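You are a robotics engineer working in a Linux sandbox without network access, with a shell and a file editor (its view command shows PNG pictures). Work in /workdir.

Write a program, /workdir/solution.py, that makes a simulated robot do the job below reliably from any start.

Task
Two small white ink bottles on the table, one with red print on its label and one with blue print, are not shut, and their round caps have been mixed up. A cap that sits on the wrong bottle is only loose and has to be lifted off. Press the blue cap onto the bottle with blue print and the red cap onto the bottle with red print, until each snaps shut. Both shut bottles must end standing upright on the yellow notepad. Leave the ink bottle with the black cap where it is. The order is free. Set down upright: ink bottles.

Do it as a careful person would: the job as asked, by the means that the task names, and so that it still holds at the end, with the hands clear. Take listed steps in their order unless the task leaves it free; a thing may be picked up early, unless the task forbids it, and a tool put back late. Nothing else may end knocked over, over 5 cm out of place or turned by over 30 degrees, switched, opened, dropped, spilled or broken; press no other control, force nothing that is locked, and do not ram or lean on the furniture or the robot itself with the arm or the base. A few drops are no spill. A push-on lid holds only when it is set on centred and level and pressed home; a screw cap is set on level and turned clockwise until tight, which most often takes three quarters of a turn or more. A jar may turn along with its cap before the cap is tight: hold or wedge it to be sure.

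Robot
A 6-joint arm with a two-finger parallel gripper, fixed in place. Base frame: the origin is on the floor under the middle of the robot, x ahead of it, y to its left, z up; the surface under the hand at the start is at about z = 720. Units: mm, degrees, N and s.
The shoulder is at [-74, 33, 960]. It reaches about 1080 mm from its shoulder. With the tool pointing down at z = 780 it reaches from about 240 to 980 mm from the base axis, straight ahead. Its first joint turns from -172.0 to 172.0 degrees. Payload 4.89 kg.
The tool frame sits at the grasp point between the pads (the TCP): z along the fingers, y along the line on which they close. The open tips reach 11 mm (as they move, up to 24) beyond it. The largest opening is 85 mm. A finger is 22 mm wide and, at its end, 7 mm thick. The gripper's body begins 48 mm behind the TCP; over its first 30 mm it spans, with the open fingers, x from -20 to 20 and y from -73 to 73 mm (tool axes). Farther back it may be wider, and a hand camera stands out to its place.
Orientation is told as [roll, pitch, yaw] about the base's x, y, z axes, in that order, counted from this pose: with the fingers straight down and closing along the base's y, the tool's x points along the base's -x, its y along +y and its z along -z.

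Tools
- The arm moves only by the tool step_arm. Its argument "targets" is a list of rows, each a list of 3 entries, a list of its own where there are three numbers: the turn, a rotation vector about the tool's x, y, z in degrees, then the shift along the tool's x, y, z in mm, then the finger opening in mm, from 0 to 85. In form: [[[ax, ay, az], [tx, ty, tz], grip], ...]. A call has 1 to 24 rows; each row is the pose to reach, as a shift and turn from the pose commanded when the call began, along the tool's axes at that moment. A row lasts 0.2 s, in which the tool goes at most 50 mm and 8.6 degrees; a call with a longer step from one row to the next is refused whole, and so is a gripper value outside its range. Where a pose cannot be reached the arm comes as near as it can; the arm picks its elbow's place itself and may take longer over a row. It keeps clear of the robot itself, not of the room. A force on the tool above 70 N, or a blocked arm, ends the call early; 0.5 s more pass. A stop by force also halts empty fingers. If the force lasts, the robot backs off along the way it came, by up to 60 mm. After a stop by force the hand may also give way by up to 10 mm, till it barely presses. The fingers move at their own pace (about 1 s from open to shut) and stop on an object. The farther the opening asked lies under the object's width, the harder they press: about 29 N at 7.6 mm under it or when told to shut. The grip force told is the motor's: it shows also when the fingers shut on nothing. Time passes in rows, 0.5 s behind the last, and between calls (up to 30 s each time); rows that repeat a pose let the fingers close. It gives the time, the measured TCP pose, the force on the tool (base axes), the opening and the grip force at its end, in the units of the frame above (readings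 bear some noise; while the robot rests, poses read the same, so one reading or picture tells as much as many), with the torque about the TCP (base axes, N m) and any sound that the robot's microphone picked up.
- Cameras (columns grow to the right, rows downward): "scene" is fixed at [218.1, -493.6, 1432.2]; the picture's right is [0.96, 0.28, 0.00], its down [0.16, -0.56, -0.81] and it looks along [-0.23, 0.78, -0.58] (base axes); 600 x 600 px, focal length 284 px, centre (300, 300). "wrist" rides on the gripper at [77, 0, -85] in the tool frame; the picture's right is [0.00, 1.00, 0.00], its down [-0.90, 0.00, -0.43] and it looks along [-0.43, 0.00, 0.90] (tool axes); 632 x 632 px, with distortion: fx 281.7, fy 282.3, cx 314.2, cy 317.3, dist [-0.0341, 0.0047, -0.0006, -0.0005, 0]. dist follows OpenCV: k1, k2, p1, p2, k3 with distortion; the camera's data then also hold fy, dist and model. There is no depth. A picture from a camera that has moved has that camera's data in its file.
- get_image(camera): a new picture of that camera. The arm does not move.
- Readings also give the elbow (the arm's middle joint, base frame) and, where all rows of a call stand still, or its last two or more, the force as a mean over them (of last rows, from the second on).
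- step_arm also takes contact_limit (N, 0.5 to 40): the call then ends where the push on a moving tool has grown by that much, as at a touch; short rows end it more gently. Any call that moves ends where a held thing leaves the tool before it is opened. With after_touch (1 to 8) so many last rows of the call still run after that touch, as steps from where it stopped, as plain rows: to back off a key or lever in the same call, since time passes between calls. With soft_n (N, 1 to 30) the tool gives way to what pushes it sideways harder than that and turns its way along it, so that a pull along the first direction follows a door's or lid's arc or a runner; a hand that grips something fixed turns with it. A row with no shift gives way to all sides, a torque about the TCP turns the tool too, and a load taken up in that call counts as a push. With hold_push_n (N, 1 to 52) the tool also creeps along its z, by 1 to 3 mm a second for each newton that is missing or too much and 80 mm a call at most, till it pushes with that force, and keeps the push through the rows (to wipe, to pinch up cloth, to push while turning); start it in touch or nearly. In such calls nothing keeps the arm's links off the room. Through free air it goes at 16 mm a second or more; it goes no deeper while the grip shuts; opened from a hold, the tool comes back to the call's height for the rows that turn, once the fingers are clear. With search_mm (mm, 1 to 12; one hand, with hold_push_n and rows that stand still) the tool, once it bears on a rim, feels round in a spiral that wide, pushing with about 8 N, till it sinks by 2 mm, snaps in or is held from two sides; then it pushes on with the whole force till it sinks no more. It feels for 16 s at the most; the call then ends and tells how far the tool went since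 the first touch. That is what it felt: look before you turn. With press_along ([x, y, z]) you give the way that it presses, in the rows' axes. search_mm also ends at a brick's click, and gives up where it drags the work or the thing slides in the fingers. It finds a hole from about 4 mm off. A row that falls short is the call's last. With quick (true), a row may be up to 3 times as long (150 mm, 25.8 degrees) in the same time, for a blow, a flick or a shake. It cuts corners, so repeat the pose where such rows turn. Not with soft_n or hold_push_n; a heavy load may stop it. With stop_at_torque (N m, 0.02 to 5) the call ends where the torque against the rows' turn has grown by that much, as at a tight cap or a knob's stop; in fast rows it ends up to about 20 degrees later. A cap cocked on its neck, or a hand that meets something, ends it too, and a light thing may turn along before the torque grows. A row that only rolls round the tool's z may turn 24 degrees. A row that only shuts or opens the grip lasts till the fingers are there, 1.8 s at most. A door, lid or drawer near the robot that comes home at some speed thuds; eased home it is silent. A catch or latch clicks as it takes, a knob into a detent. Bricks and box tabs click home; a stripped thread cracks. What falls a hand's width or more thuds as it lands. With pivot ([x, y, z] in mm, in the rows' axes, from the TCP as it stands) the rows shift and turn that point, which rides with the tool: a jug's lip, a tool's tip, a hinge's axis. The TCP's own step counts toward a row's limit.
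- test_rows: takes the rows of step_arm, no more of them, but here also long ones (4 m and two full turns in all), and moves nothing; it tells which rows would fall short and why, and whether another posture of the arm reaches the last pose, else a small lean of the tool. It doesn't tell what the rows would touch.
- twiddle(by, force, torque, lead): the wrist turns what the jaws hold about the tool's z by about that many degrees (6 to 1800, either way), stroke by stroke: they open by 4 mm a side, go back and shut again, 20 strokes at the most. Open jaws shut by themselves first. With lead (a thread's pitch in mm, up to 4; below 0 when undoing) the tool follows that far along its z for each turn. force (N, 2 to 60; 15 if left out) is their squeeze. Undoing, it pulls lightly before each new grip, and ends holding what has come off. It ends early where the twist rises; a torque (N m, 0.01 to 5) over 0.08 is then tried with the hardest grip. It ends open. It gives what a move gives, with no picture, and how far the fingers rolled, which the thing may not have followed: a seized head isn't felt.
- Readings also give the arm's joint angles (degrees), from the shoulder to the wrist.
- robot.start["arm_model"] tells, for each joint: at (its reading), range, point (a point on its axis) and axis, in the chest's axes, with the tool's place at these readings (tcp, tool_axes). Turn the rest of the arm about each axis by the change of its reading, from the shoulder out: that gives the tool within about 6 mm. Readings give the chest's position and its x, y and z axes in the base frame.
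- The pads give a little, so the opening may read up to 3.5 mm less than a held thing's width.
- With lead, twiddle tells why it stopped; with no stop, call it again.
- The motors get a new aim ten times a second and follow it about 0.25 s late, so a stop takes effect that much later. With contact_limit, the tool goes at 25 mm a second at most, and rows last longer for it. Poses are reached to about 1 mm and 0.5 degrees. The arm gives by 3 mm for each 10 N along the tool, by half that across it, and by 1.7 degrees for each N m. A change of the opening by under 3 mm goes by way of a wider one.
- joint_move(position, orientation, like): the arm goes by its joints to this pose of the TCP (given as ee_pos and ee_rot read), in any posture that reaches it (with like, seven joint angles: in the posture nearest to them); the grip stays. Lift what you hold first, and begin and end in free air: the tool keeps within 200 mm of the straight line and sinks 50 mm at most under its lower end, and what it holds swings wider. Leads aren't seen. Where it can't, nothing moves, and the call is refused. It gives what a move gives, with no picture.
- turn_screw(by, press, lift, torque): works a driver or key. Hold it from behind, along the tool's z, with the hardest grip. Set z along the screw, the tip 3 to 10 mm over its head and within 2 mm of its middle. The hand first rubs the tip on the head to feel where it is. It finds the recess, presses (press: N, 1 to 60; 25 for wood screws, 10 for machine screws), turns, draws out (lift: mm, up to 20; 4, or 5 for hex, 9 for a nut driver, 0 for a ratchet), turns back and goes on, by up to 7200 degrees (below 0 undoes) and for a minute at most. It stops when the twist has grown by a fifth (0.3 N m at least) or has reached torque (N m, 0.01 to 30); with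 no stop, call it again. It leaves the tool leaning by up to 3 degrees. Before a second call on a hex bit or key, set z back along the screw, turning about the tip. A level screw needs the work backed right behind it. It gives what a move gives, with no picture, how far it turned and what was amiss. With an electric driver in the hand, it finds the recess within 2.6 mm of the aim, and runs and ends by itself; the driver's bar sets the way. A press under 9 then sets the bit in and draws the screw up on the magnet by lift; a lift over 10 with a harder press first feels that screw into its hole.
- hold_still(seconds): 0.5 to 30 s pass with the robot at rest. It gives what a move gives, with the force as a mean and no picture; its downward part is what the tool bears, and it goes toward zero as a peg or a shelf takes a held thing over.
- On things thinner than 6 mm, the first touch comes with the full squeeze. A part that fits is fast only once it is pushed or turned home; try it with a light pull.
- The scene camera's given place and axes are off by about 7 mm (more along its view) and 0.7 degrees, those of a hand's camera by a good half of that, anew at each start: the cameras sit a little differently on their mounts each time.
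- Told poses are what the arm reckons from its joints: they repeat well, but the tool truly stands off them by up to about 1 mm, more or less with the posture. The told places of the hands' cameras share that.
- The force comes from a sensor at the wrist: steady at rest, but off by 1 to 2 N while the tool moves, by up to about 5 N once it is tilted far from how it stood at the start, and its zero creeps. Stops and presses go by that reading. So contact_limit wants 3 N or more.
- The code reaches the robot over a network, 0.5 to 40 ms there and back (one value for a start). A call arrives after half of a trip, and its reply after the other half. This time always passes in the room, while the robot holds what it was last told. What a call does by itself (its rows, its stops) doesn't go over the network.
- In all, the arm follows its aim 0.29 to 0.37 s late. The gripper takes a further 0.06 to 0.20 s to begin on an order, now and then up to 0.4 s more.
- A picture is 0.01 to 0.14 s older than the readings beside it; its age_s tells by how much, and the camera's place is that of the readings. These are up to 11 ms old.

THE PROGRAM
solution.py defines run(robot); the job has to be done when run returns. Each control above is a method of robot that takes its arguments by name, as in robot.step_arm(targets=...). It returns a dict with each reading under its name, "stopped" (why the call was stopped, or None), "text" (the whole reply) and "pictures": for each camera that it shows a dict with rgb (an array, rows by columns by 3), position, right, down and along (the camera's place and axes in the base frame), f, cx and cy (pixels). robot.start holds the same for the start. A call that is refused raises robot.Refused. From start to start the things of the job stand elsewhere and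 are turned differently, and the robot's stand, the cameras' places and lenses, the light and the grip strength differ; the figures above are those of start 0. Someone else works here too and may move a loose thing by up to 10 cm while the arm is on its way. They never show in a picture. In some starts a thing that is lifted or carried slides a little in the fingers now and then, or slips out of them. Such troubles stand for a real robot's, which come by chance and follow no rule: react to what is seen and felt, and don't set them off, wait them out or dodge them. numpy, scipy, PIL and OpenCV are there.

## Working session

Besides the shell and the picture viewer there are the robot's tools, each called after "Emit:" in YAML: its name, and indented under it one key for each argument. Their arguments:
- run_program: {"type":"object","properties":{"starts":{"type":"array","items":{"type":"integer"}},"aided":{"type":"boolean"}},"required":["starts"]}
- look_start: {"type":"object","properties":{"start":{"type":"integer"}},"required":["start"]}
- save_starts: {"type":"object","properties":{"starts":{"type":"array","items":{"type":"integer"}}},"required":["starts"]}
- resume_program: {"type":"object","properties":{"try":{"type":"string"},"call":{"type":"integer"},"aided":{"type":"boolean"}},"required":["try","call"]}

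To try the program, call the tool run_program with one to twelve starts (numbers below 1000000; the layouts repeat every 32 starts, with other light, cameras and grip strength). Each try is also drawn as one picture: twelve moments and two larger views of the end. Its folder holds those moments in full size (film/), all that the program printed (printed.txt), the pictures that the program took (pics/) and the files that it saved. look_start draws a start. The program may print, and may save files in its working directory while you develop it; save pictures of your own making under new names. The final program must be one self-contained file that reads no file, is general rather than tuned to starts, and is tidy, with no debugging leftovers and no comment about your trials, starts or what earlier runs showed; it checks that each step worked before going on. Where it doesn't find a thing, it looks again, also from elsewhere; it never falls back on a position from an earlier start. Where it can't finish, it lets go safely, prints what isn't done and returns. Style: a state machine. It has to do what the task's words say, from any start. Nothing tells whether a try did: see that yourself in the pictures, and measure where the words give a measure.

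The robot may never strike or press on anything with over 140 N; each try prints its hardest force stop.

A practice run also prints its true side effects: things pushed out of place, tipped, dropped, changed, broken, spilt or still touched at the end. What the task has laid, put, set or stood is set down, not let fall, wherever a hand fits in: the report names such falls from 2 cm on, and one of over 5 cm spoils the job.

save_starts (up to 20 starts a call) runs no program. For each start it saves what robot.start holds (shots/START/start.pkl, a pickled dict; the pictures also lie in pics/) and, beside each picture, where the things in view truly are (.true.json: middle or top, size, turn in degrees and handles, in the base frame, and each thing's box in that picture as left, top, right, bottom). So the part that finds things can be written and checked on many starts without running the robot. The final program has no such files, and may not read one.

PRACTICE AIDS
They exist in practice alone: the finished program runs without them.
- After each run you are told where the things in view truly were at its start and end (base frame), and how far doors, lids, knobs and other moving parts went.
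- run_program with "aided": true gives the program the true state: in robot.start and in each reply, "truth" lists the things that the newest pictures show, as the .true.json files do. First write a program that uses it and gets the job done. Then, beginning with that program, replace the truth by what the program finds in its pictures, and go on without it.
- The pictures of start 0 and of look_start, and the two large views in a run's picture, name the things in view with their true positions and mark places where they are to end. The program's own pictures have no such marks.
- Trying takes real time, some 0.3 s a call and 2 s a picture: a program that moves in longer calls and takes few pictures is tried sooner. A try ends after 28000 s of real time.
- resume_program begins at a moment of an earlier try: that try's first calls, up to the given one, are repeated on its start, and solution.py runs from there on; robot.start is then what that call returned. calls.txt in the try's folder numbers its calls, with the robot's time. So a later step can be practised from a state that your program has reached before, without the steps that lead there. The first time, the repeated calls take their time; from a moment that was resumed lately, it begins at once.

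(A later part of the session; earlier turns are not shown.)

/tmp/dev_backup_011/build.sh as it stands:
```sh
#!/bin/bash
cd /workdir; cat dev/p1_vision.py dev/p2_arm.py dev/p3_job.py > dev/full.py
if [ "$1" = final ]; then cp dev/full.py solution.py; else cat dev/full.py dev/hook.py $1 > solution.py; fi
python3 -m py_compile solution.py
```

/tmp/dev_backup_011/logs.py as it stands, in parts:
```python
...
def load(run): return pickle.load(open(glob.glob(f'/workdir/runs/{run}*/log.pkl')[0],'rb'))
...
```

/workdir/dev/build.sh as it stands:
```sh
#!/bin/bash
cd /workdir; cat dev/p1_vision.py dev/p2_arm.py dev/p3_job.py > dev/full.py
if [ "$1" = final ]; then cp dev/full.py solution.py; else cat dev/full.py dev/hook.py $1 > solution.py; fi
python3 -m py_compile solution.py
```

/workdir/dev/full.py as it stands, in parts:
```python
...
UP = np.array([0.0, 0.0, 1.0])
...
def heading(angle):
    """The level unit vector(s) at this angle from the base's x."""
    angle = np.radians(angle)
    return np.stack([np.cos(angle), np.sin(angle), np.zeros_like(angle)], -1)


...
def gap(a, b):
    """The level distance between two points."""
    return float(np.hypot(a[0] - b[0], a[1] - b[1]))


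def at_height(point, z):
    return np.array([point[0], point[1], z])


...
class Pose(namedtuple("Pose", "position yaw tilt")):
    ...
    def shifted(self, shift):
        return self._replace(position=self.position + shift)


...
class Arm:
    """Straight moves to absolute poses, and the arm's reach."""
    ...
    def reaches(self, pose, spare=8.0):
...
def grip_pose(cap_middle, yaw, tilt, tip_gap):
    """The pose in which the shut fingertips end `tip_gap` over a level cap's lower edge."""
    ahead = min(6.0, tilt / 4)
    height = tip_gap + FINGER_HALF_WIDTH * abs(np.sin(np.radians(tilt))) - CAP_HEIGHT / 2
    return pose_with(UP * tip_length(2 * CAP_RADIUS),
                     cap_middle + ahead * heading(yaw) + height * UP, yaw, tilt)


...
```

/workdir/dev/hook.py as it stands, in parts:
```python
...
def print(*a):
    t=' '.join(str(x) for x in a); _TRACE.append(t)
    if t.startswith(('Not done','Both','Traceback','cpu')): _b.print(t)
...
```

Emit:
run_program:
  starts: [16,17,18,19,20,21,22,23,24,25,26,27]

```text
start 16: the program ran to its end; ended at 234 s after 176 calls; force stops 0; side effects: none; picture: runs/017_start16/film.png
truly, at the start (base frame, mm): ink refill pot middle [200.0, 831.0, 748.0], turned -59.0 degrees; ink refill pot middle [200.0, 671.0, 748.0], turned 0.0 degrees; test log pad middle [5.0, 887.0, 724.0], turned -148.0 degrees; refill pot cap middle [200.0, 671.0, 772.0], turned 0.0 degrees; refill pot cap middle [410.0, 681.0, 772.0], turned 0.0 degrees; ink refill pot middle [410.0, 681.0, 748.0], turned 0.0 degrees
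truly, at the end (base frame, mm): ink refill pot middle [62.0, 863.0, 756.0], turned -49.0 degrees; ink refill pot middle [-11.0, 844.0, 756.0], turned -13.0 degrees; test log pad middle [5.0, 887.0, 724.0], turned -148.0 degrees; refill pot cap middle [-11.0, 844.0, 780.0], turned -10.0 degrees; refill pot cap middle [62.0, 863.0, 780.0], turned 13.0 degrees; marker cap middle [85.0, 1096.0, 846.0], turned 46.0 degrees; marker cap middle [80.0, 1115.0, 848.0], turned 21.0 degrees; marker cap middle [97.0, 1110.0, 848.0], turned 41.0 degrees; marker cap middle [95.0, 1126.0, 848.0], turned -71.0 degrees; marker middle [70.0, 1104.0, 794.0], turned 46.0 degrees; marker middle [68.0, 1121.0, 795.0], turned 21.0 degrees; paper strip middle [-176.0, 931.0, 724.0], its own corners [[-222.0, 782.0, 720.0], [-129.0, 783.0, 738.0], [-132.0, 1080.0, 733.0], [-226.0, 1079.0, 720.0]], 100% lying open; pen cup middle [71.0, 1119.0, 773.0], turned 0.0 degrees; ruler middle [-190.0, 688.0, 721.0], turned 2.0 degrees; edge clip middle [-258.0, 1136.0, 711.0], turned 0.0 degrees
Both bottles are shut and stand on the notepad.

start 17: the program ran to its end; ended at 294 s after 213 calls; force stops 0; side effects: none; picture: runs/017_start17/film.png
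truly, at the start (base frame, mm): ink refill pot middle [226.0, 680.0, 748.0], turned 100.0 degrees; ink refill pot middle [250.0, 741.0, 748.0], turned 0.0 degrees; test log pad middle [109.0, 955.0, 724.0], turned -113.0 degrees; ruler middle [-140.0, 688.0, 721.0], turned 2.0 degrees; marker cap middle [-418.0, 678.0, 732.0], turned -92.0 degrees
truly, at the end (base frame, mm): ink refill pot middle [140.0, 900.0, 756.0], turned 108.0 degrees; ink refill pot middle [66.0, 931.0, 756.0], turned 13.0 degrees; test log pad middle [109.0, 955.0, 724.0], turned -113.0 degrees; marker cap middle [135.0, 1096.0, 846.0], turned 46.0 degrees; marker cap middle [147.0, 1110.0, 848.0], turned 41.0 degrees; marker cap middle [130.0, 1115.0, 848.0], turned 21.0 degrees; marker cap middle [145.0, 1126.0, 848.0], turned -71.0 degrees; refill pot cap middle [66.0, 931.0, 780.0], turned 18.0 degrees; refill pot cap middle [140.0, 900.0, 780.0], turned 9.0 degrees; marker middle [120.0, 1104.0, 794.0], turned 46.0 degrees; marker middle [118.0, 1121.0, 795.0], turned 21.0 degrees; pen cup middle [121.0, 1119.0, 773.0], turned 0.0 degrees; paper strip middle [-126.0, 931.0, 724.0], its own corners [[-172.0, 782.0, 720.0], [-79.0, 783.0, 738.0], [-82.0, 1080.0, 733.0], [-176.0, 1079.0, 720.0]], 100% lying open
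Both bottles are shut and stand on the notepad.

start 18: the program ran to its end; ended at 216 s after 162 calls; force stops 0; side effects: none; picture: runs/017_start18/film.png
truly, at the start (base frame, mm): ink refill pot middle [102.0, 797.0, 748.0], turned 39.0 degrees; ink refill pot middle [250.0, 756.0, 748.0], turned 0.0 degrees; test log pad middle [79.0, 931.0, 724.0], turned 98.0 degrees; ruler middle [-140.0, 688.0, 721.0], turned 2.0 degrees
truly, at the end (base frame, mm): ink refill pot middle [41.0, 884.0, 756.0], turned 43.0 degrees; ink refill pot middle [121.0, 895.0, 756.0], turned 10.0 degrees; test log pad middle [79.0, 931.0, 724.0], turned 98.0 degrees; marker cap middle [135.0, 1096.0, 846.0], turned 46.0 degrees; refill pot cap middle [121.0, 895.0, 780.0], turned 14.0 degrees; refill pot cap middle [41.0, 884.0, 780.0], turned 15.0 degrees; marker cap middle [147.0, 1110.0, 848.0], turned 41.0 degrees; marker cap middle [130.0, 1115.0, 848.0], turned 21.0 degrees; marker cap middle [145.0, 1126.0, 848.0], turned -71.0 degrees; marker middle [120.0, 1104.0, 794.0], turned 46.0 degrees; marker middle [118.0, 1121.0, 795.0], turned 21.0 degrees; pen cup middle [121.0, 1119.0, 773.0], turned 0.0 degrees; paper strip middle [-126.0, 931.0, 724.0], its own corners [[-172.0, 782.0, 720.0], [-79.0, 783.0, 738.0], [-82.0, 1080.0, 733.0], [-176.0, 1079.0, 720.0]], 100% lying open
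Both bottles are shut and stand on the notepad.

start 19: the program ran to its end; ended at 333 s after 259 calls; force stops 0; side effects: none; picture: runs/017_start19/film.png
truly, at the start (base frame, mm): ink refill pot middle [150.0, 471.0, 748.0], turned 0.0 degrees; ink refill pot middle [300.0, 471.0, 748.0], turned 0.0 degrees; test log pad middle [227.0, 701.0, 724.0], turned -136.0 degrees; refill pot cap middle [510.0, 481.0, 772.0], turned 0.0 degrees; ink refill pot middle [510.0, 481.0, 748.0], turned 0.0 degrees; refill pot cap middle [300.0, 471.0, 772.0], turned 0.0 degrees
truly, at the end (base frame, mm): ink refill pot middle [228.0, 665.0, 756.0], turned -8.0 degrees; ink refill pot middle [193.0, 731.0, 756.0], turned 10.0 degrees; test log pad middle [227.0, 701.0, 724.0], turned -136.0 degrees; refill pot cap middle [228.0, 665.0, 780.0], turned 8.0 degrees; refill pot cap middle [193.0, 731.0, 780.0], turned 1.0 degrees; marker cap middle [185.0, 1046.0, 846.0], turned 46.0 degrees; marker cap middle [197.0, 1060.0, 848.0], turned 41.0 degrees; marker cap middle [180.0, 1065.0, 848.0], turned 21.0 degrees; ruler middle [-90.0, 638.0, 721.0], turned 2.0 degrees; marker cap middle [195.0, 1076.0, 848.0], turned -71.0 degrees; marker middle [170.0, 1054.0, 794.0], turned 46.0 degrees; refill pot cap middle [510.0, 481.0, 772.0], turned 0.0 degrees; marker middle [183.0, 1064.0, 794.0], turned 41.0 degrees; marker middle [168.0, 1071.0, 795.0], turned 21.0 degrees; paper strip middle [-76.0, 881.0, 724.0], its own corners [[-122.0, 732.0, 720.0], [-29.0, 733.0, 738.0], [-32.0, 1030.0, 733.0], [-126.0, 1029.0, 720.0]], 100% lying open; ink refill pot middle [510.0, 481.0, 748.0], turned 0.0 degrees
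set_cap: a move was stopped (stopped in row 1: the held thing left the tool; the commanded pose is now the measured one)
carry_bottle: a move was stopped (stopped in row 9: the held thing left the tool; the commanded pose is now the measured one)
take_bottle: a move was stopped (stopped in row 9: the held thing left the tool; the commanded pose is now the measured one)
Both bottles are shut and stand on the notepad.

start 20: the program ran to its end; ended at 222 s after 161 calls; force stops 0; side effects: none; picture: runs/017_start20/film.png
truly, at the start (base frame, mm): ink refill pot middle [30.0, 700.0, 748.0], turned 128.0 degrees; ink refill pot middle [250.0, 556.0, 748.0], turned 0.0 degrees; test log pad middle [59.0, 902.0, 724.0], turned -70.0 degrees; refill pot cap middle [460.0, 566.0, 772.0], turned 0.0 degrees; refill pot cap middle [250.0, 556.0, 772.0], turned 0.0 degrees; ink refill pot middle [460.0, 566.0, 748.0], turned 0.0 degrees
truly, at the end (base frame, mm): ink refill pot middle [98.0, 872.0, 756.0], turned 123.0 degrees; ink refill pot middle [21.0, 857.0, 756.0], turned 6.0 degrees; test log pad middle [59.0, 902.0, 724.0], turned -70.0 degrees; refill pot cap middle [21.0, 857.0, 780.0], turned 7.0 degrees; refill pot cap middle [98.0, 872.0, 780.0], turned 14.0 degrees; marker cap middle [135.0, 1046.0, 846.0], turned 46.0 degrees; marker cap middle [130.0, 1065.0, 848.0], turned 21.0 degrees; marker cap middle [147.0, 1060.0, 848.0], turned 41.0 degrees; marker cap middle [145.0, 1076.0, 848.0], turned -71.0 degrees; marker middle [120.0, 1054.0, 794.0], turned 46.0 degrees; marker middle [118.0, 1071.0, 795.0], turned 21.0 degrees; pen cup middle [121.0, 1069.0, 773.0], turned 0.0 degrees; paper strip middle [-126.0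, 881.0, 724.0], its own corners [[-172.0, 732.0, 720.0], [-79.0, 733.0, 738.0], [-82.0, 1030.0, 733.0], [-176.0, 1029.0, 720.0]], 100% lying open; ruler middle [-140.0, 638.0, 721.0], turned 2.0 degrees; edge clip middle [-208.0, 1086.0, 711.0], turned 0.0 degrees
Both bottles are shut and stand on the notepad.

start 21: the program ran to its end; ended at 318 s after 228 calls; force stops 0; side effects: none; picture: runs/017_start21/film.png
truly, at the start (base frame, mm): ink refill pot middle [84.0, 714.0, 748.0], turned -146.0 degrees; ink refill pot middle [300.0, 589.0, 748.0], turned 0.0 degrees; test log pad middle [333.0, 890.0, 724.0], turned -63.0 degrees; refill pot cap middle [510.0, 599.0, 772.0], turned 0.0 degrees; ink refill pot middle [510.0, 599.0, 748.0], turned 0.0 degrees
truly, at the end (base frame, mm): ink refill pot middle [285.0, 831.0, 756.0], turned -159.0 degrees; ink refill pot middle [355.0, 856.0, 756.0], turned 3.0 degrees; test log pad middle [333.0, 890.0, 724.0], turned -63.0 degrees; refill pot cap middle [355.0, 856.0, 780.0], turned 5.0 degrees; refill pot cap middle [285.0, 831.0, 780.0], turned 6.0 degrees; marker cap middle [185.0, 1046.0, 846.0], turned 46.0 degrees; marker cap middle [197.0, 1060.0, 848.0], turned 41.0 degrees; marker cap middle [195.0, 1076.0, 848.0], turned -71.0 degrees; marker cap middle [180.0, 1065.0, 848.0], turned 21.0 degrees; marker middle [183.0, 1064.0, 794.0], turned 41.0 degrees; marker middle [170.0, 1054.0, 794.0], turned 46.0 degrees; pen cup middle [171.0, 1069.0, 773.0], turned 0.0 degrees; refill pot cap middle [510.0, 599.0, 772.0], turned 0.0 degrees; ink refill pot middle [510.0, 599.0, 748.0], turned 0.0 degrees
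set_cap: the cap doesn't go over the neck
Both bottles are shut and stand on the notepad.

start 22: the program ran to its end; ended at 223 s after 167 calls; force stops 0; side effects: none; picture: runs/017_start22/film.png
truly, at the start (base frame, mm): ink refill pot middle [179.0, 676.0, 748.0], turned -18.0 degrees; ink refill pot middle [200.0, 582.0, 748.0], turned 0.0 degrees; test log pad middle [106.0, 838.0, 724.0], turned 13.0 degrees; refill pot cap middle [200.0, 582.0, 772.0], turned 0.0 degrees; ruler middle [-190.0, 638.0, 721.0], turned 2.0 degrees
truly, at the end (base frame, mm): ink refill pot middle [137.0, 791.0, 756.0], turned -10.0 degrees; ink refill pot middle [91.0, 854.0, 756.0], turned 11.0 degrees; test log pad middle [106.0, 838.0, 724.0], turned 13.0 degrees; refill pot cap middle [91.0, 854.0, 780.0], turned 15.0 degrees; refill pot cap middle [137.0, 791.0, 780.0], turned 9.0 degrees; marker cap middle [85.0, 1046.0, 846.0], turned 46.0 degrees; marker cap middle [97.0, 1060.0, 848.0], turned 41.0 degrees; marker cap middle [80.0, 1065.0, 848.0], turned 21.0 degrees; marker middle [70.0, 1054.0, 794.0], turned 46.0 degrees; marker middle [83.0, 1064.0, 794.0], turned 41.0 degrees; marker middle [68.0, 1071.0, 795.0], turned 21.0 degrees; pen cup middle [71.0, 1069.0, 773.0], turned 0.0 degrees; paper strip middle [-176.0, 881.0, 724.0], its own corners [[-222.0, 732.0, 720.0], [-129.0, 733.0, 738.0], [-132.0, 1030.0, 733.0], [-226.0, 1029.0, 720.0]], 100% lying open; refill pot cap middle [410.0, 592.0, 772.0], turned 0.0 degrees; ruler middle [-190.0, 638.0, 721.0], turned 2.0 degrees; ink refill pot middle [410.0, 592.0, 748.0], turned 0.0 degrees
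Both bottles are shut and stand on the notepad.

start 23: the program ran to its end; ended at 349 s after 253 calls; force stops 0; side effects: none; picture: runs/017_start23/film.png
truly, at the start (base frame, mm): ink refill pot middle [161.0, 670.0, 748.0], turned 21.0 degrees; ink refill pot middle [250.0, 658.0, 748.0], turned 0.0 degrees; test log pad middle [126.0, 894.0, 724.0], turned -23.0 degrees; ruler middle [-140.0, 688.0, 721.0], turned 2.0 degrees; refill pot cap middle [250.0, 658.0, 772.0], turned 0.0 degrees; paper strip middle [-126.0, 931.0, 724.0], its own corners [[-172.0, 782.0, 720.0], [-79.0, 783.0, 738.0], [-82.0, 1080.0, 733.0], [-176.0, 1079.0, 720.0]], 100% lying open
truly, at the end (base frame, mm): ink refill pot middle [144.0, 861.0, 756.0], turned 24.0 degrees; ink refill pot middle [69.0, 847.0, 756.0], turned -14.0 degrees; test log pad middle [126.0, 894.0, 724.0], turned -23.0 degrees; refill pot cap middle [144.0, 861.0, 780.0], turned 9.0 degrees; refill pot cap middle [69.0, 847.0, 780.0], turned -10.0 degrees; marker cap middle [135.0, 1096.0, 846.0], turned 46.0 degrees; marker cap middle [147.0, 1110.0, 848.0], turned 41.0 degrees; marker cap middle [130.0, 1115.0, 848.0], turned 21.0 degrees; marker cap middle [145.0, 1126.0, 848.0], turned -71.0 degrees; marker middle [120.0, 1104.0, 794.0], turned 46.0 degrees; marker middle [133.0, 1114.0, 794.0], turned 41.0 degrees; marker middle [118.0, 1121.0, 795.0], turned 21.0 degrees; pen cup middle [121.0, 1119.0, 773.0], turned 0.0 degrees; paper strip middle [-126.0, 931.0, 724.0], its own corners [[-172.0, 782.0, 720.0], [-79.0, 783.0, 738.0], [-82.0, 1080.0, 733.0], [-176.0, 1079.0, 720.0]], 100% lying open; ruler middle [-140.0, 688.0, 721.0], turned 2.0 degrees
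set_cap: the cap doesn't go over the neck
Both bottles are shut and stand on the notepad.

start 24: the program ran to its end; ended at 781 s after 555 calls; force stops 0; side effects: none; picture: runs/017_start24/film.png
truly, at the start (base frame, mm): ink refill pot middle [659.0, 379.0, 748.0], turned 156.0 degrees; ink refill pot middle [738.0, 314.0, 748.0], turned -45.0 degrees; test log pad middle [1018.0, 394.0, 724.0], turned 143.0 degrees; refill pot cap middle [738.0, 314.0, 772.0], turned -45.0 degrees; ruler middle [423.0, 550.0, 721.0], turned -43.0 degrees
truly, at the end (base frame, mm): ink refill pot middle [659.0, 379.0, 748.0], turned 155.0 degrees; ink refill pot middle [738.0, 314.0, 748.0], turned -45.0 degrees; test log pad middle [1018.0, 394.0, 724.0], turned 143.0 degrees; refill pot cap middle [659.0, 379.0, 772.0], turned -40.0 degrees; refill pot cap middle [738.0, 314.0, 772.0], turned -39.0 degrees; ruler middle [423.0, 550.0, 721.0], turned -43.0 degrees; refill pot cap middle [894.0, 173.0, 772.0], turned -45.0 degrees; ink refill pot middle [894.0, 173.0, 748.0], turned -45.0 degrees; paper strip middle [604.0, 712.0, 724.0], its own corners [[467.0, 639.0, 720.0], [533.0, 574.0, 738.0], [741.0, 786.0, 733.0], [673.0, 852.0, 720.0]], 100% lying open; marker cap middle [906.0, 644.0, 846.0], turned 1.0 degrees; marker cap middle [924.0, 646.0, 848.0], turned -4.0 degrees; marker cap middle [916.0, 662.0, 848.0], turned -24.0 degrees; marker middle [911.0, 675.0, 795.0], turned -24.0 degrees; pen cup middle [911.0, 670.0, 773.0], turned -45.0 degrees
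set_cap: the cap doesn't go over the neck
set_cap: the cap doesn't go over the neck
set_cap: the cap doesn't go over the neck
take_bottle: out of reach
take_bottle: out of reach
take_bottle: out of reach
take_bottle: out of reach
take_bottle: out of reach
take_bottle: out of reach
take_bottle: out of reach
take_bottle: out of reach
take_bottle: out of reach
take_bottle: out of reach
take_bottle: out of reach
take_bottle: out of reach
take_bottle: out of reach
take_bottle: out of reach
Not done: the blue bottle isn't seen to stand on the notepad; the red bottle isn't seen to stand on the notepad.

start 25: the program ran to its end; ended at 251 s after 184 calls; force stops 0; side effects: none; picture: runs/017_start25/film.png
truly, at the start (base frame, mm): ink refill pot middle [126.0, 671.0, 748.0], turned -58.0 degrees; ink refill pot middle [351.0, 650.0, 748.0], turned 0.0 degrees; test log pad middle [123.0, 845.0, 724.0], turned -51.0 degrees; ruler middle [-90.0, 638.0, 721.0], turned 2.0 degrees
truly, at the end (base frame, mm): ink refill pot middle [157.0, 843.0, 756.0], turned -59.0 degrees; ink refill pot middle [85.0, 824.0, 756.0], turned 7.0 degrees; test log pad middle [123.0, 845.0, 724.0], turned -51.0 degrees; refill pot cap middle [85.0, 824.0, 780.0], turned 8.0 degrees; refill pot cap middle [157.0, 843.0, 780.0], turned 18.0 degrees; marker cap middle [185.0, 1046.0, 846.0], turned 46.0 degrees; marker cap middle [197.0, 1060.0, 848.0], turned 41.0 degrees; marker cap middle [180.0, 1065.0, 848.0], turned 21.0 degrees; marker cap middle [195.0, 1076.0, 848.0], turned -71.0 degrees; marker middle [170.0, 1054.0, 794.0], turned 46.0 degrees; marker middle [183.0, 1064.0, 794.0], turned 41.0 degrees; marker middle [168.0, 1071.0, 795.0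], turned 21.0 degrees; paper strip middle [-76.0, 881.0, 724.0], its own corners [[-122.0, 732.0, 720.0], [-29.0, 733.0, 738.0], [-32.0, 1030.0, 733.0], [-126.0, 1029.0, 720.0]], 100% lying open; pen cup middle [171.0, 1069.0, 773.0], turned 0.0 degrees; ruler middle [-90.0, 638.0, 721.0], turned 2.0 degrees
Both bottles are shut and stand on the notepad.

start 26: the program ran to its end; ended at 231 s after 174 calls; force stops 0; side effects: none; picture: runs/017_start26/film.png
truly, at the start (base frame, mm): ink refill pot middle [88.0, 724.0, 748.0], turned 47.0 degrees; ink refill pot middle [200.0, 667.0, 748.0], turned 0.0 degrees; test log pad middle [239.0, 988.0, 724.0], turned 93.0 degrees; refill pot cap middle [410.0, 677.0, 772.0], turned 0.0 degrees
truly, at the end (base frame, mm): ink refill pot middle [189.0, 949.0, 756.0], turned 42.0 degrees; ink refill pot middle [271.0, 946.0, 756.0], turned -1.0 degrees; test log pad middle [239.0, 988.0, 724.0], turned 93.0 degrees; refill pot cap middle [271.0, 946.0, 780.0], turned 4.0 degrees; refill pot cap middle [189.0, 949.0, 780.0], turned 6.0 degrees; marker cap middle [97.0, 1110.0, 848.0], turned 41.0 degrees; marker cap middle [85.0, 1096.0, 846.0], turned 46.0 degrees; marker cap middle [95.0, 1126.0, 848.0], turned -71.0 degrees; marker cap middle [80.0, 1115.0, 848.0], turned 21.0 degrees; marker middle [83.0, 1114.0, 794.0], turned 41.0 degrees; marker middle [70.0, 1104.0, 794.0], turned 46.0 degrees; pen cup middle [71.0, 1119.0, 773.0], turned 0.0 degrees
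Both bottles are shut and stand on the notepad.

start 27: the program ran to its end; ended at 263 s after 192 calls; force stops 0; side effects: none; picture: runs/017_start27/film.png
truly, at the start (base frame, mm): ink refill pot middle [150.0, 505.0, 748.0], turned 0.0 degrees; ink refill pot middle [300.0, 505.0, 748.0], turned 0.0 degrees; test log pad middle [241.0, 812.0, 724.0], turned 32.0 degrees; refill pot cap middle [510.0, 515.0, 772.0], turned 0.0 degrees; ink refill pot middle [510.0, 515.0, 748.0], turned 0.0 degrees; refill pot cap middle [300.0, 505.0, 772.0], turned 0.0 degrees
truly, at the end (base frame, mm): ink refill pot middle [287.0, 850.0, 756.0], turned -5.0 degrees; ink refill pot middle [217.0, 828.0, 756.0], turned 14.0 degrees; test log pad middle [221.0, 891.0, 724.0], turned 31.0 degrees; refill pot cap middle [217.0, 828.0, 780.0], turned -22.0 degrees; refill pot cap middle [287.0, 850.0, 780.0], turned 10.0 degrees; marker cap middle [185.0, 1046.0, 846.0], turned 46.0 degrees; marker cap middle [197.0, 1060.0, 848.0], turned 41.0 degrees; marker cap middle [180.0, 1065.0, 848.0], turned 21.0 degrees; marker cap middle [195.0, 1076.0, 848.0], turned -71.0 degrees; marker middle [170.0, 1054.0, 794.0], turned 46.0 degrees; marker middle [183.0, 1064.0, 794.0], turned 41.0 degrees; marker middle [168.0, 1071.0, 795.0], turned 21.0 degrees; pen cup middle [171.0, 1069.0, 773.0], turned 0.0 degrees; paper strip middle [-76.0, 881.0, 724.0], its own corners [[-122.0, 732.0, 720.0], [-29.0, 733.0, 738.0], [-32.0, 1030.0, 733.0], [-126.0, 1029.0, 720.0]], 100% lying open
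set_cap: a move was stopped (stopped in row 9: the held thing left the tool; the commanded pose is now the measured one)
Both bottles are shut and stand on the notepad.
```

```bash
cd /workdir && ls runs/017_start24 runs/017_start24/pics | head -30; ls runs/017_start24/pics | wc -l; sed -n 1,5p runs/017_start24/calls.txt | cut -c1-300; cat runs/017_start24/pics/$(ls runs/017_start24/pics | grep json | head -1)
```

```text
runs/017_start24:
calls.txt
film
film.png
pics
printed.txt
solution.py

runs/017_start24/pics:
000_scene.json
000_scene.png
000_wrist.json
000_wrist.png
003_wrist.json
003_wrist.png
007_wrist.json
007_wrist.png
010_wrist.json
010_wrist.png
014_wrist.json
014_wrist.png
017_wrist.json
017_wrist.png
021_wrist.json
021_wrist.png
024_wrist.json
024_wrist.png
028_wrist.json
028_wrist.png
032_wrist.json
240
1 2.3 s step_arm
2 3.4 s hold_still
3 3.4 s get_image
4 5.9 s step_arm
5 7.0 s hold_still
{"position": [52.2, -642.4, 1434.6], "right": [0.9619, -0.2733, 0.0], "down": [-0.0788, -0.2774, -0.9575], "along": [0.2617, 0.9211, -0.2884], "f": 245.8, "cx": 300.0, "cy": 300.0, "age_s": 0.069}
```

View /workdir/runs/017_start24/film.png

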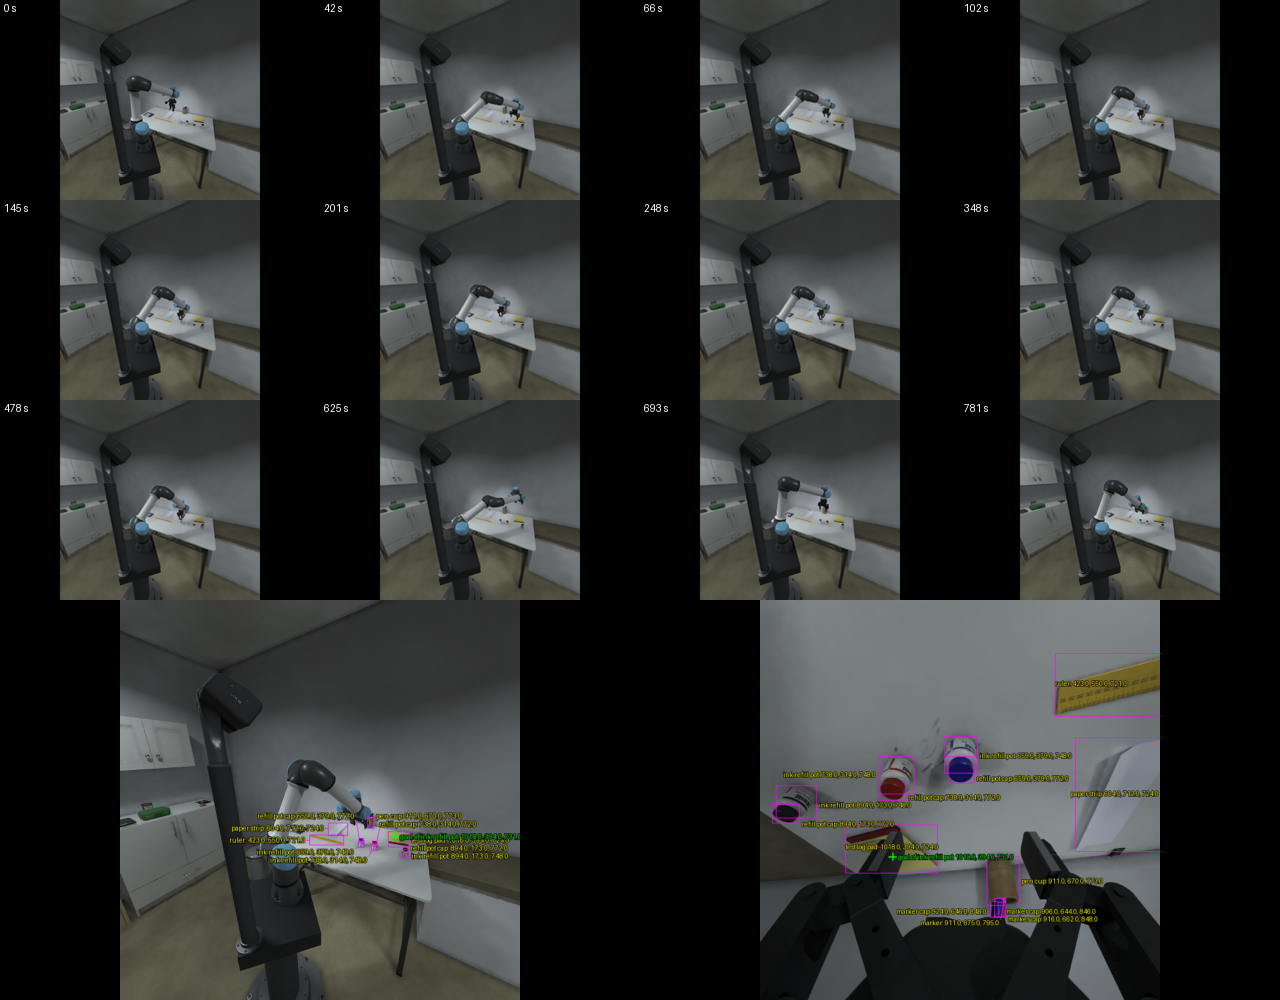

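Emit:
save_starts:
  starts: [16,17,18,19,20,21,22,23,24,25,26,27]

```text
shots/16: start.pkl, pics/000_scene.true.json, pics/000_wrist.true.json
shots/17: start.pkl, pics/000_scene.true.json, pics/000_wrist.true.json
shots/18: start.pkl, pics/000_scene.true.json, pics/000_wrist.true.json
shots/19: start.pkl, pics/000_scene.true.json, pics/000_wrist.true.json
shots/20: start.pkl, pics/000_scene.true.json, pics/000_wrist.true.json
shots/21: start.pkl, pics/000_scene.true.json, pics/000_wrist.true.json
shots/22: start.pkl, pics/000_scene.true.json, pics/000_wrist.true.json
shots/23: start.pkl, pics/000_scene.true.json, pics/000_wrist.true.json
shots/24: start.pkl, pics/000_scene.true.json, pics/000_wrist.true.json
shots/25: start.pkl, pics/000_scene.true.json, pics/000_wrist.true.json
shots/26: start.pkl, pics/000_scene.true.json, pics/000_wrist.true.json
shots/27: start.pkl, pics/000_scene.true.json, pics/000_wrist.true.json
```

```bash
cd /workdir/dev && cat > t_reach.py <<'EOF'
import pickle,json,glob
from full import *
np.set_printoptions(precision=1,suppress=True,linewidth=200)
class R: pass
for s in range(0,28):
    try: st=pickle.load(open(f'/workdir/shots/{s}/start.pkl','rb'))
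    except Exception as e: continue
    r=R(); r.start=st; a=Arm(r)
    tr={}
    for f in glob.glob(f'/workdir/shots/{s}/**/*.true.json',recursive=True):
        j=json.load(open(f)); j=j if isinstance(j,list) else j.get('things',j)
        for t in j: tr[(t['name'],tuple(t['centre']))]=t
    pad=[k[1] for k in tr if k[0]=='test log pad']
    print(s,a.shoulder,'pad out',[round(gap(p,a.shoulder)) for p in pad],'pots',[round(gap(k[1],a.shoulder)) for k in tr if k[0]=='ink refill pot'])
for tilt in (0,6,12,18,24,30,36,42,48,54,60,66,75):
    res=[]
    for spare,rises in ((8,(0,70)),(0,(0,70)),(0,(0,20))):
        d=700
        while all(a.reaches(grip_pose(at_height(a.shoulder+d*heading(30.),780),30.,tilt,1.0).shifted(rise*UP),spare) for rise in rises): d+=1
        res.append(d)
    print(tilt,res)
print(st['arm_model'])
EOF
python3 t_reach.py
```

```text
0 [ 59.9  -0.1 960.1] pad out [808] pots [570, 500, 602]
1 [ 60.2   0.1 960. ] pad out [864] pots [595, 573]
2 [ 60.   -0.1 960.1] pad out [917] pots [791, 618, 710]
3 [ 59.9  -0.1 960. ] pad out [822] pots [592, 569]
4 [ 60.1   0.  960.1] pad out [812] pots [470, 490, 594]
5 [ 60.1   0.  959.9] pad out [971] pots [929, 784, 869]
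6 [ 60.    0.  959.9] pad out [959] pots [845, 721]
7 [ 60.2   0.  960.2] pad out [871] pots [634, 575, 682]
8 [ 60.1   0.  959.8] pad out [911] pots [689, 714]
9 [ 60.1   0.  960. ] pad out [1010] pots [797, 729]
10 [ 59.9   0.1 959.8] pad out [778] pots [616, 504, 605]
11 [ 60.   0. 960.] pad out [817] pots [632, 525, 646]
12 [ 60.    0.  959.9] pad out [803] pots [614, 508, 615]
13 [ 60.    0.1 960. ] pad out [812] pots [620, 598, 702]
14 [ 60.1   0.1 960. ] pad out [910] pots [563, 559]
15 [ 60.    0.1 959.8] pad out [885] pots [859, 684]
16 [ 60.   0. 960.] pad out [889] pots [843, 685, 766]
17 [ 60.   -0.1 960. ] pad out [956] pots [700, 765]
18 [ 60.    0.1 959.9] pad out [931] pots [798, 779]
19 [ 59.9   0.  960. ] pad out [721] pots [480, 529, 659]
20 [ 59.9   0.  959.9] pad out [902] pots [701, 588, 693]
21 [ 60.   -0.1 960. ] pad out [931] pots [715, 636, 749]
22 [ 60.    0.1 959.9] pad out [839] pots [686, 599]
23 [ 59.8   0.  960. ] pad out [896] pots [678, 685]
24 [ 60.    0.  960.1] pad out [1036] pots [709, 747]
25 [ 59.9   0.  960.1] pad out [847] pots [674, 712]
26 [ 59.9   0.  960. ] pad out [1004] pots [725, 682]
27 [ 60.1  -0.1 959.9] pad out [832] pots [513, 559, 684]
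0 [894, 902, 910]
6 [922, 930, 937]
12 [949, 957, 963]
18 [974, 982, 987]
24 [997, 1005, 1009]
30 [1019, 1027, 1030]
36 [1038, 1046, 1047]
42 [1054, 1061, 1061]
48 [1064, 1072, 1072]
54 [1070, 1078, 1078]
60 [1073, 1081, 1081]
66 [1071, 1079, 1079]
75 [1060, 1068, 1068]
{'at': [9.01, -2.85, 0.0, 107.46, 104.69, 89.97, 8.98], 'range': [[-170.0, 170.0], [-95.0, 112.0], [0.0, 0.0], [2.0, 164.0], [-66.0, 273.0], [-170.0, 170.0], [-175.0, 175.0]], 'point': [[60.0, 0.0, 0.0], [38.4, 136.3, 0.0], [38.4, 136.3, 0.0], [38.0, 3.6, 424.5], [412.7, 63.0, 325.6], [392.8, 188.5, 325.6], [491.7, 204.2, 225.8]], 'axis': [[0.0, 0.0, 1.0], [-0.1567, 0.9877, 0.0], [0.0, 0.0, 0.0], [-0.1567, 0.9877, 0.0], [0.1567, -0.9877, 0.0], [-0.9877, -0.1567, -0.0014], [0.0013, 0.0008, -1.0]], 'slides': [False, False, False, False, False, False, False], 'tcp': [491.9, 204.3, 83.7], 'tool_axes': [[-1.0, -0.0005, -0.0013], [-0.0005, 1.0, 0.0008], [0.0013, 0.0008, -1.0]]}
```

```bash
cd /workdir && dev/build.sh
```

```text
(no output)
```

Emit:
run_program:
  starts: [21,23,24,17]
  aided: true

```text
start 21: the program ran to its end; ended at 269 s after 195 calls; force stops 0; side effects: none; picture: runs/019_start21/film.png
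truly, at the start (base frame, mm): ink refill pot middle [84.0, 714.0, 748.0], turned -146.0 degrees; ink refill pot middle [300.0, 589.0, 748.0], turned 0.0 degrees; test log pad middle [333.0, 890.0, 724.0], turned -63.0 degrees; refill pot cap middle [510.0, 599.0, 772.0], turned 0.0 degrees; ink refill pot middle [510.0, 599.0, 748.0], turned 0.0 degrees
truly, at the end (base frame, mm): ink refill pot middle [283.0, 832.0, 756.0], turned -159.0 degrees; ink refill pot middle [352.0, 855.0, 756.0], turned -4.0 degrees; test log pad middle [333.0, 890.0, 724.0], turned -63.0 degrees; refill pot cap middle [352.0, 855.0, 780.0], turned 6.0 degrees; refill pot cap middle [283.0, 832.0, 780.0], turned 7.0 degrees; marker cap middle [185.0, 1046.0, 846.0], turned 46.0 degrees; marker cap middle [197.0, 1060.0, 848.0], turned 41.0 degrees; marker cap middle [195.0, 1076.0, 848.0], turned -71.0 degrees; marker cap middle [180.0, 1065.0, 848.0], turned 21.0 degrees; marker middle [183.0, 1064.0, 794.0], turned 41.0 degrees; marker middle [170.0, 1054.0, 794.0], turned 46.0 degrees; pen cup middle [171.0, 1069.0, 773.0], turned 0.0 degrees; refill pot cap middle [510.0, 599.0, 772.0], turned 0.0 degrees; ink refill pot middle [510.0, 599.0, 748.0], turned 0.0 degrees
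Both bottles are shut and stand on the notepad.
cpu 10 visits {'survey': 1, 'calibrate': 1, 'plan': 7, 'take_cap': 2, 'set_cap': 2, 'press_cap': 2, 'take_bottle': 2, 'carry_bottle': 2, 'verify': 1}

start 23: the program ran to its end; ended at 227 s after 168 calls; force stops 0; side effects: none; picture: runs/019_start23/film.png
truly, at the start (base frame, mm): ink refill pot middle [161.0, 670.0, 748.0], turned 21.0 degrees; ink refill pot middle [250.0, 658.0, 748.0], turned 0.0 degrees; test log pad middle [126.0, 894.0, 724.0], turned -23.0 degrees; ruler middle [-140.0, 688.0, 721.0], turned 2.0 degrees; refill pot cap middle [250.0, 658.0, 772.0], turned 0.0 degrees; paper strip middle [-126.0, 931.0, 724.0], its own corners [[-172.0, 782.0, 720.0], [-79.0, 783.0, 738.0], [-82.0, 1080.0, 733.0], [-176.0, 1079.0, 720.0]], 100% lying open
truly, at the end (base frame, mm): ink refill pot middle [143.0, 860.0, 756.0], turned 24.0 degrees; ink refill pot middle [67.0, 839.0, 756.0], turned 0.0 degrees; test log pad middle [126.0, 894.0, 724.0], turned -23.0 degrees; refill pot cap middle [143.0, 860.0, 780.0], turned 10.0 degrees; refill pot cap middle [67.0, 839.0, 780.0], turned 4.0 degrees; marker cap middle [135.0, 1096.0, 846.0], turned 46.0 degrees; marker cap middle [147.0, 1110.0, 848.0], turned 41.0 degrees; marker cap middle [130.0, 1115.0, 848.0], turned 21.0 degrees; marker cap middle [145.0, 1126.0, 848.0], turned -71.0 degrees; marker middle [120.0, 1104.0, 794.0], turned 46.0 degrees; marker middle [133.0, 1114.0, 794.0], turned 41.0 degrees; marker middle [118.0, 1121.0, 795.0], turned 21.0 degrees; pen cup middle [121.0, 1119.0, 773.0], turned 0.0 degrees; paper strip middle [-126.0, 931.0, 724.0], its own corners [[-172.0, 782.0, 720.0],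 [-79.0, 783.0, 738.0], [-82.0, 1080.0, 733.0], [-176.0, 1079.0, 720.0]], 100% lying open; ruler middle [-140.0, 688.0, 721.0], turned 2.0 degrees
Both bottles are shut and stand on the notepad.
cpu 10 visits {'survey': 1, 'calibrate': 1, 'plan': 7, 'take_cap': 2, 'set_cap': 2, 'press_cap': 2, 'take_bottle': 2, 'carry_bottle': 2, 'verify': 1}

start 24: the program ran to its end; ended at 432 s after 327 calls; force stops 0; side effects: none; picture: runs/019_start24/film.png
truly, at the start (base frame, mm): ink refill pot middle [659.0, 379.0, 748.0], turned 156.0 degrees; ink refill pot middle [738.0, 314.0, 748.0], turned -45.0 degrees; test log pad middle [1018.0, 394.0, 724.0], turned 143.0 degrees; refill pot cap middle [738.0, 314.0, 772.0], turned -45.0 degrees; ruler middle [423.0, 550.0, 721.0], turned -43.0 degrees
truly, at the end (base frame, mm): ink refill pot middle [660.0, 379.0, 748.0], turned 156.0 degrees; ink refill pot middle [739.0, 314.0, 748.0], turned -45.0 degrees; test log pad middle [1018.0, 394.0, 724.0], turned 143.0 degrees; refill pot cap middle [660.0, 379.0, 772.0], turned -38.0 degrees; refill pot cap middle [739.0, 314.0, 772.0], turned -39.0 degrees; ruler middle [423.0, 550.0, 721.0], turned -43.0 degrees; refill pot cap middle [894.0, 173.0, 772.0], turned -45.0 degrees; ink refill pot middle [894.0, 173.0, 748.0], turned -45.0 degrees; marker cap middle [906.0, 644.0, 846.0], turned 1.0 degrees; paper strip middle [604.0, 712.0, 724.0], its own corners [[467.0, 639.0, 720.0], [533.0, 574.0, 738.0], [741.0, 786.0, 733.0], [673.0, 852.0, 720.0]], 100% lying open; marker cap middle [924.0, 646.0, 848.0], turned -4.0 degrees; marker cap middle [916.0, 662.0, 848.0], turned -24.0 degrees; marker middle [911.0, 675.0, 795.0],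 turned -24.0 degrees; pen cup middle [911.0, 670.0, 773.0], turned -45.0 degrees
Not done: the blue bottle isn't seen to stand on the notepad; the red bottle isn't seen to stand on the notepad.
cpu 44 visits {'survey': 17, 'calibrate': 1, 'plan': 21, 'take_cap': 2, 'set_cap': 2, 'press_cap': 2, 'take_bottle': 17, 'recover': 17}

start 17: the program ran to its end; ended at 591 s after 414 calls; force stops 0; side effects: none; picture: runs/019_start17/film.png
truly, at the start (base frame, mm): ink refill pot middle [226.0, 680.0, 748.0], turned 100.0 degrees; ink refill pot middle [250.0, 741.0, 748.0], turned 0.0 degrees; test log pad middle [109.0, 955.0, 724.0], turned -113.0 degrees; ruler middle [-140.0, 688.0, 721.0], turned 2.0 degrees; marker cap middle [-418.0, 678.0, 732.0], turned -92.0 degrees
truly, at the end (base frame, mm): ink refill pot middle [141.0, 901.0, 756.0], turned 108.0 degrees; ink refill pot middle [68.0, 933.0, 756.0], turned 13.0 degrees; test log pad middle [109.0, 955.0, 724.0], turned -113.0 degrees; marker cap middle [135.0, 1096.0, 846.0], turned 46.0 degrees; marker cap middle [147.0, 1110.0, 848.0], turned 41.0 degrees; marker cap middle [130.0, 1115.0, 848.0], turned 21.0 degrees; marker cap middle [145.0, 1126.0, 848.0], turned -71.0 degrees; refill pot cap middle [68.0, 933.0, 780.0], turned 17.0 degrees; refill pot cap middle [141.0, 901.0, 780.0], turned 9.0 degrees; marker middle [120.0, 1104.0, 794.0], turned 46.0 degrees; marker middle [118.0, 1121.0, 795.0], turned 21.0 degrees; pen cup middle [121.0, 1119.0, 773.0], turned 0.0 degrees; paper strip middle [-126.0, 931.0, 724.0], its own corners [[-172.0, 782.0, 720.0], [-79.0, 783.0, 738.0], [-82.0, 1080.0, 733.0], [-176.0, 1079.0, 720.0]], 100% lying open
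Both bottles are shut and stand on the notepad.
cpu 21 visits {'survey': 4, 'calibrate': 1, 'plan': 12, 'take_cap': 3, 'set_cap': 5, 'recover': 3, 'park_cap': 1, 'press_cap': 2, 'take_bottle': 2, 'carry_bottle': 2, 'verify': 1}
```

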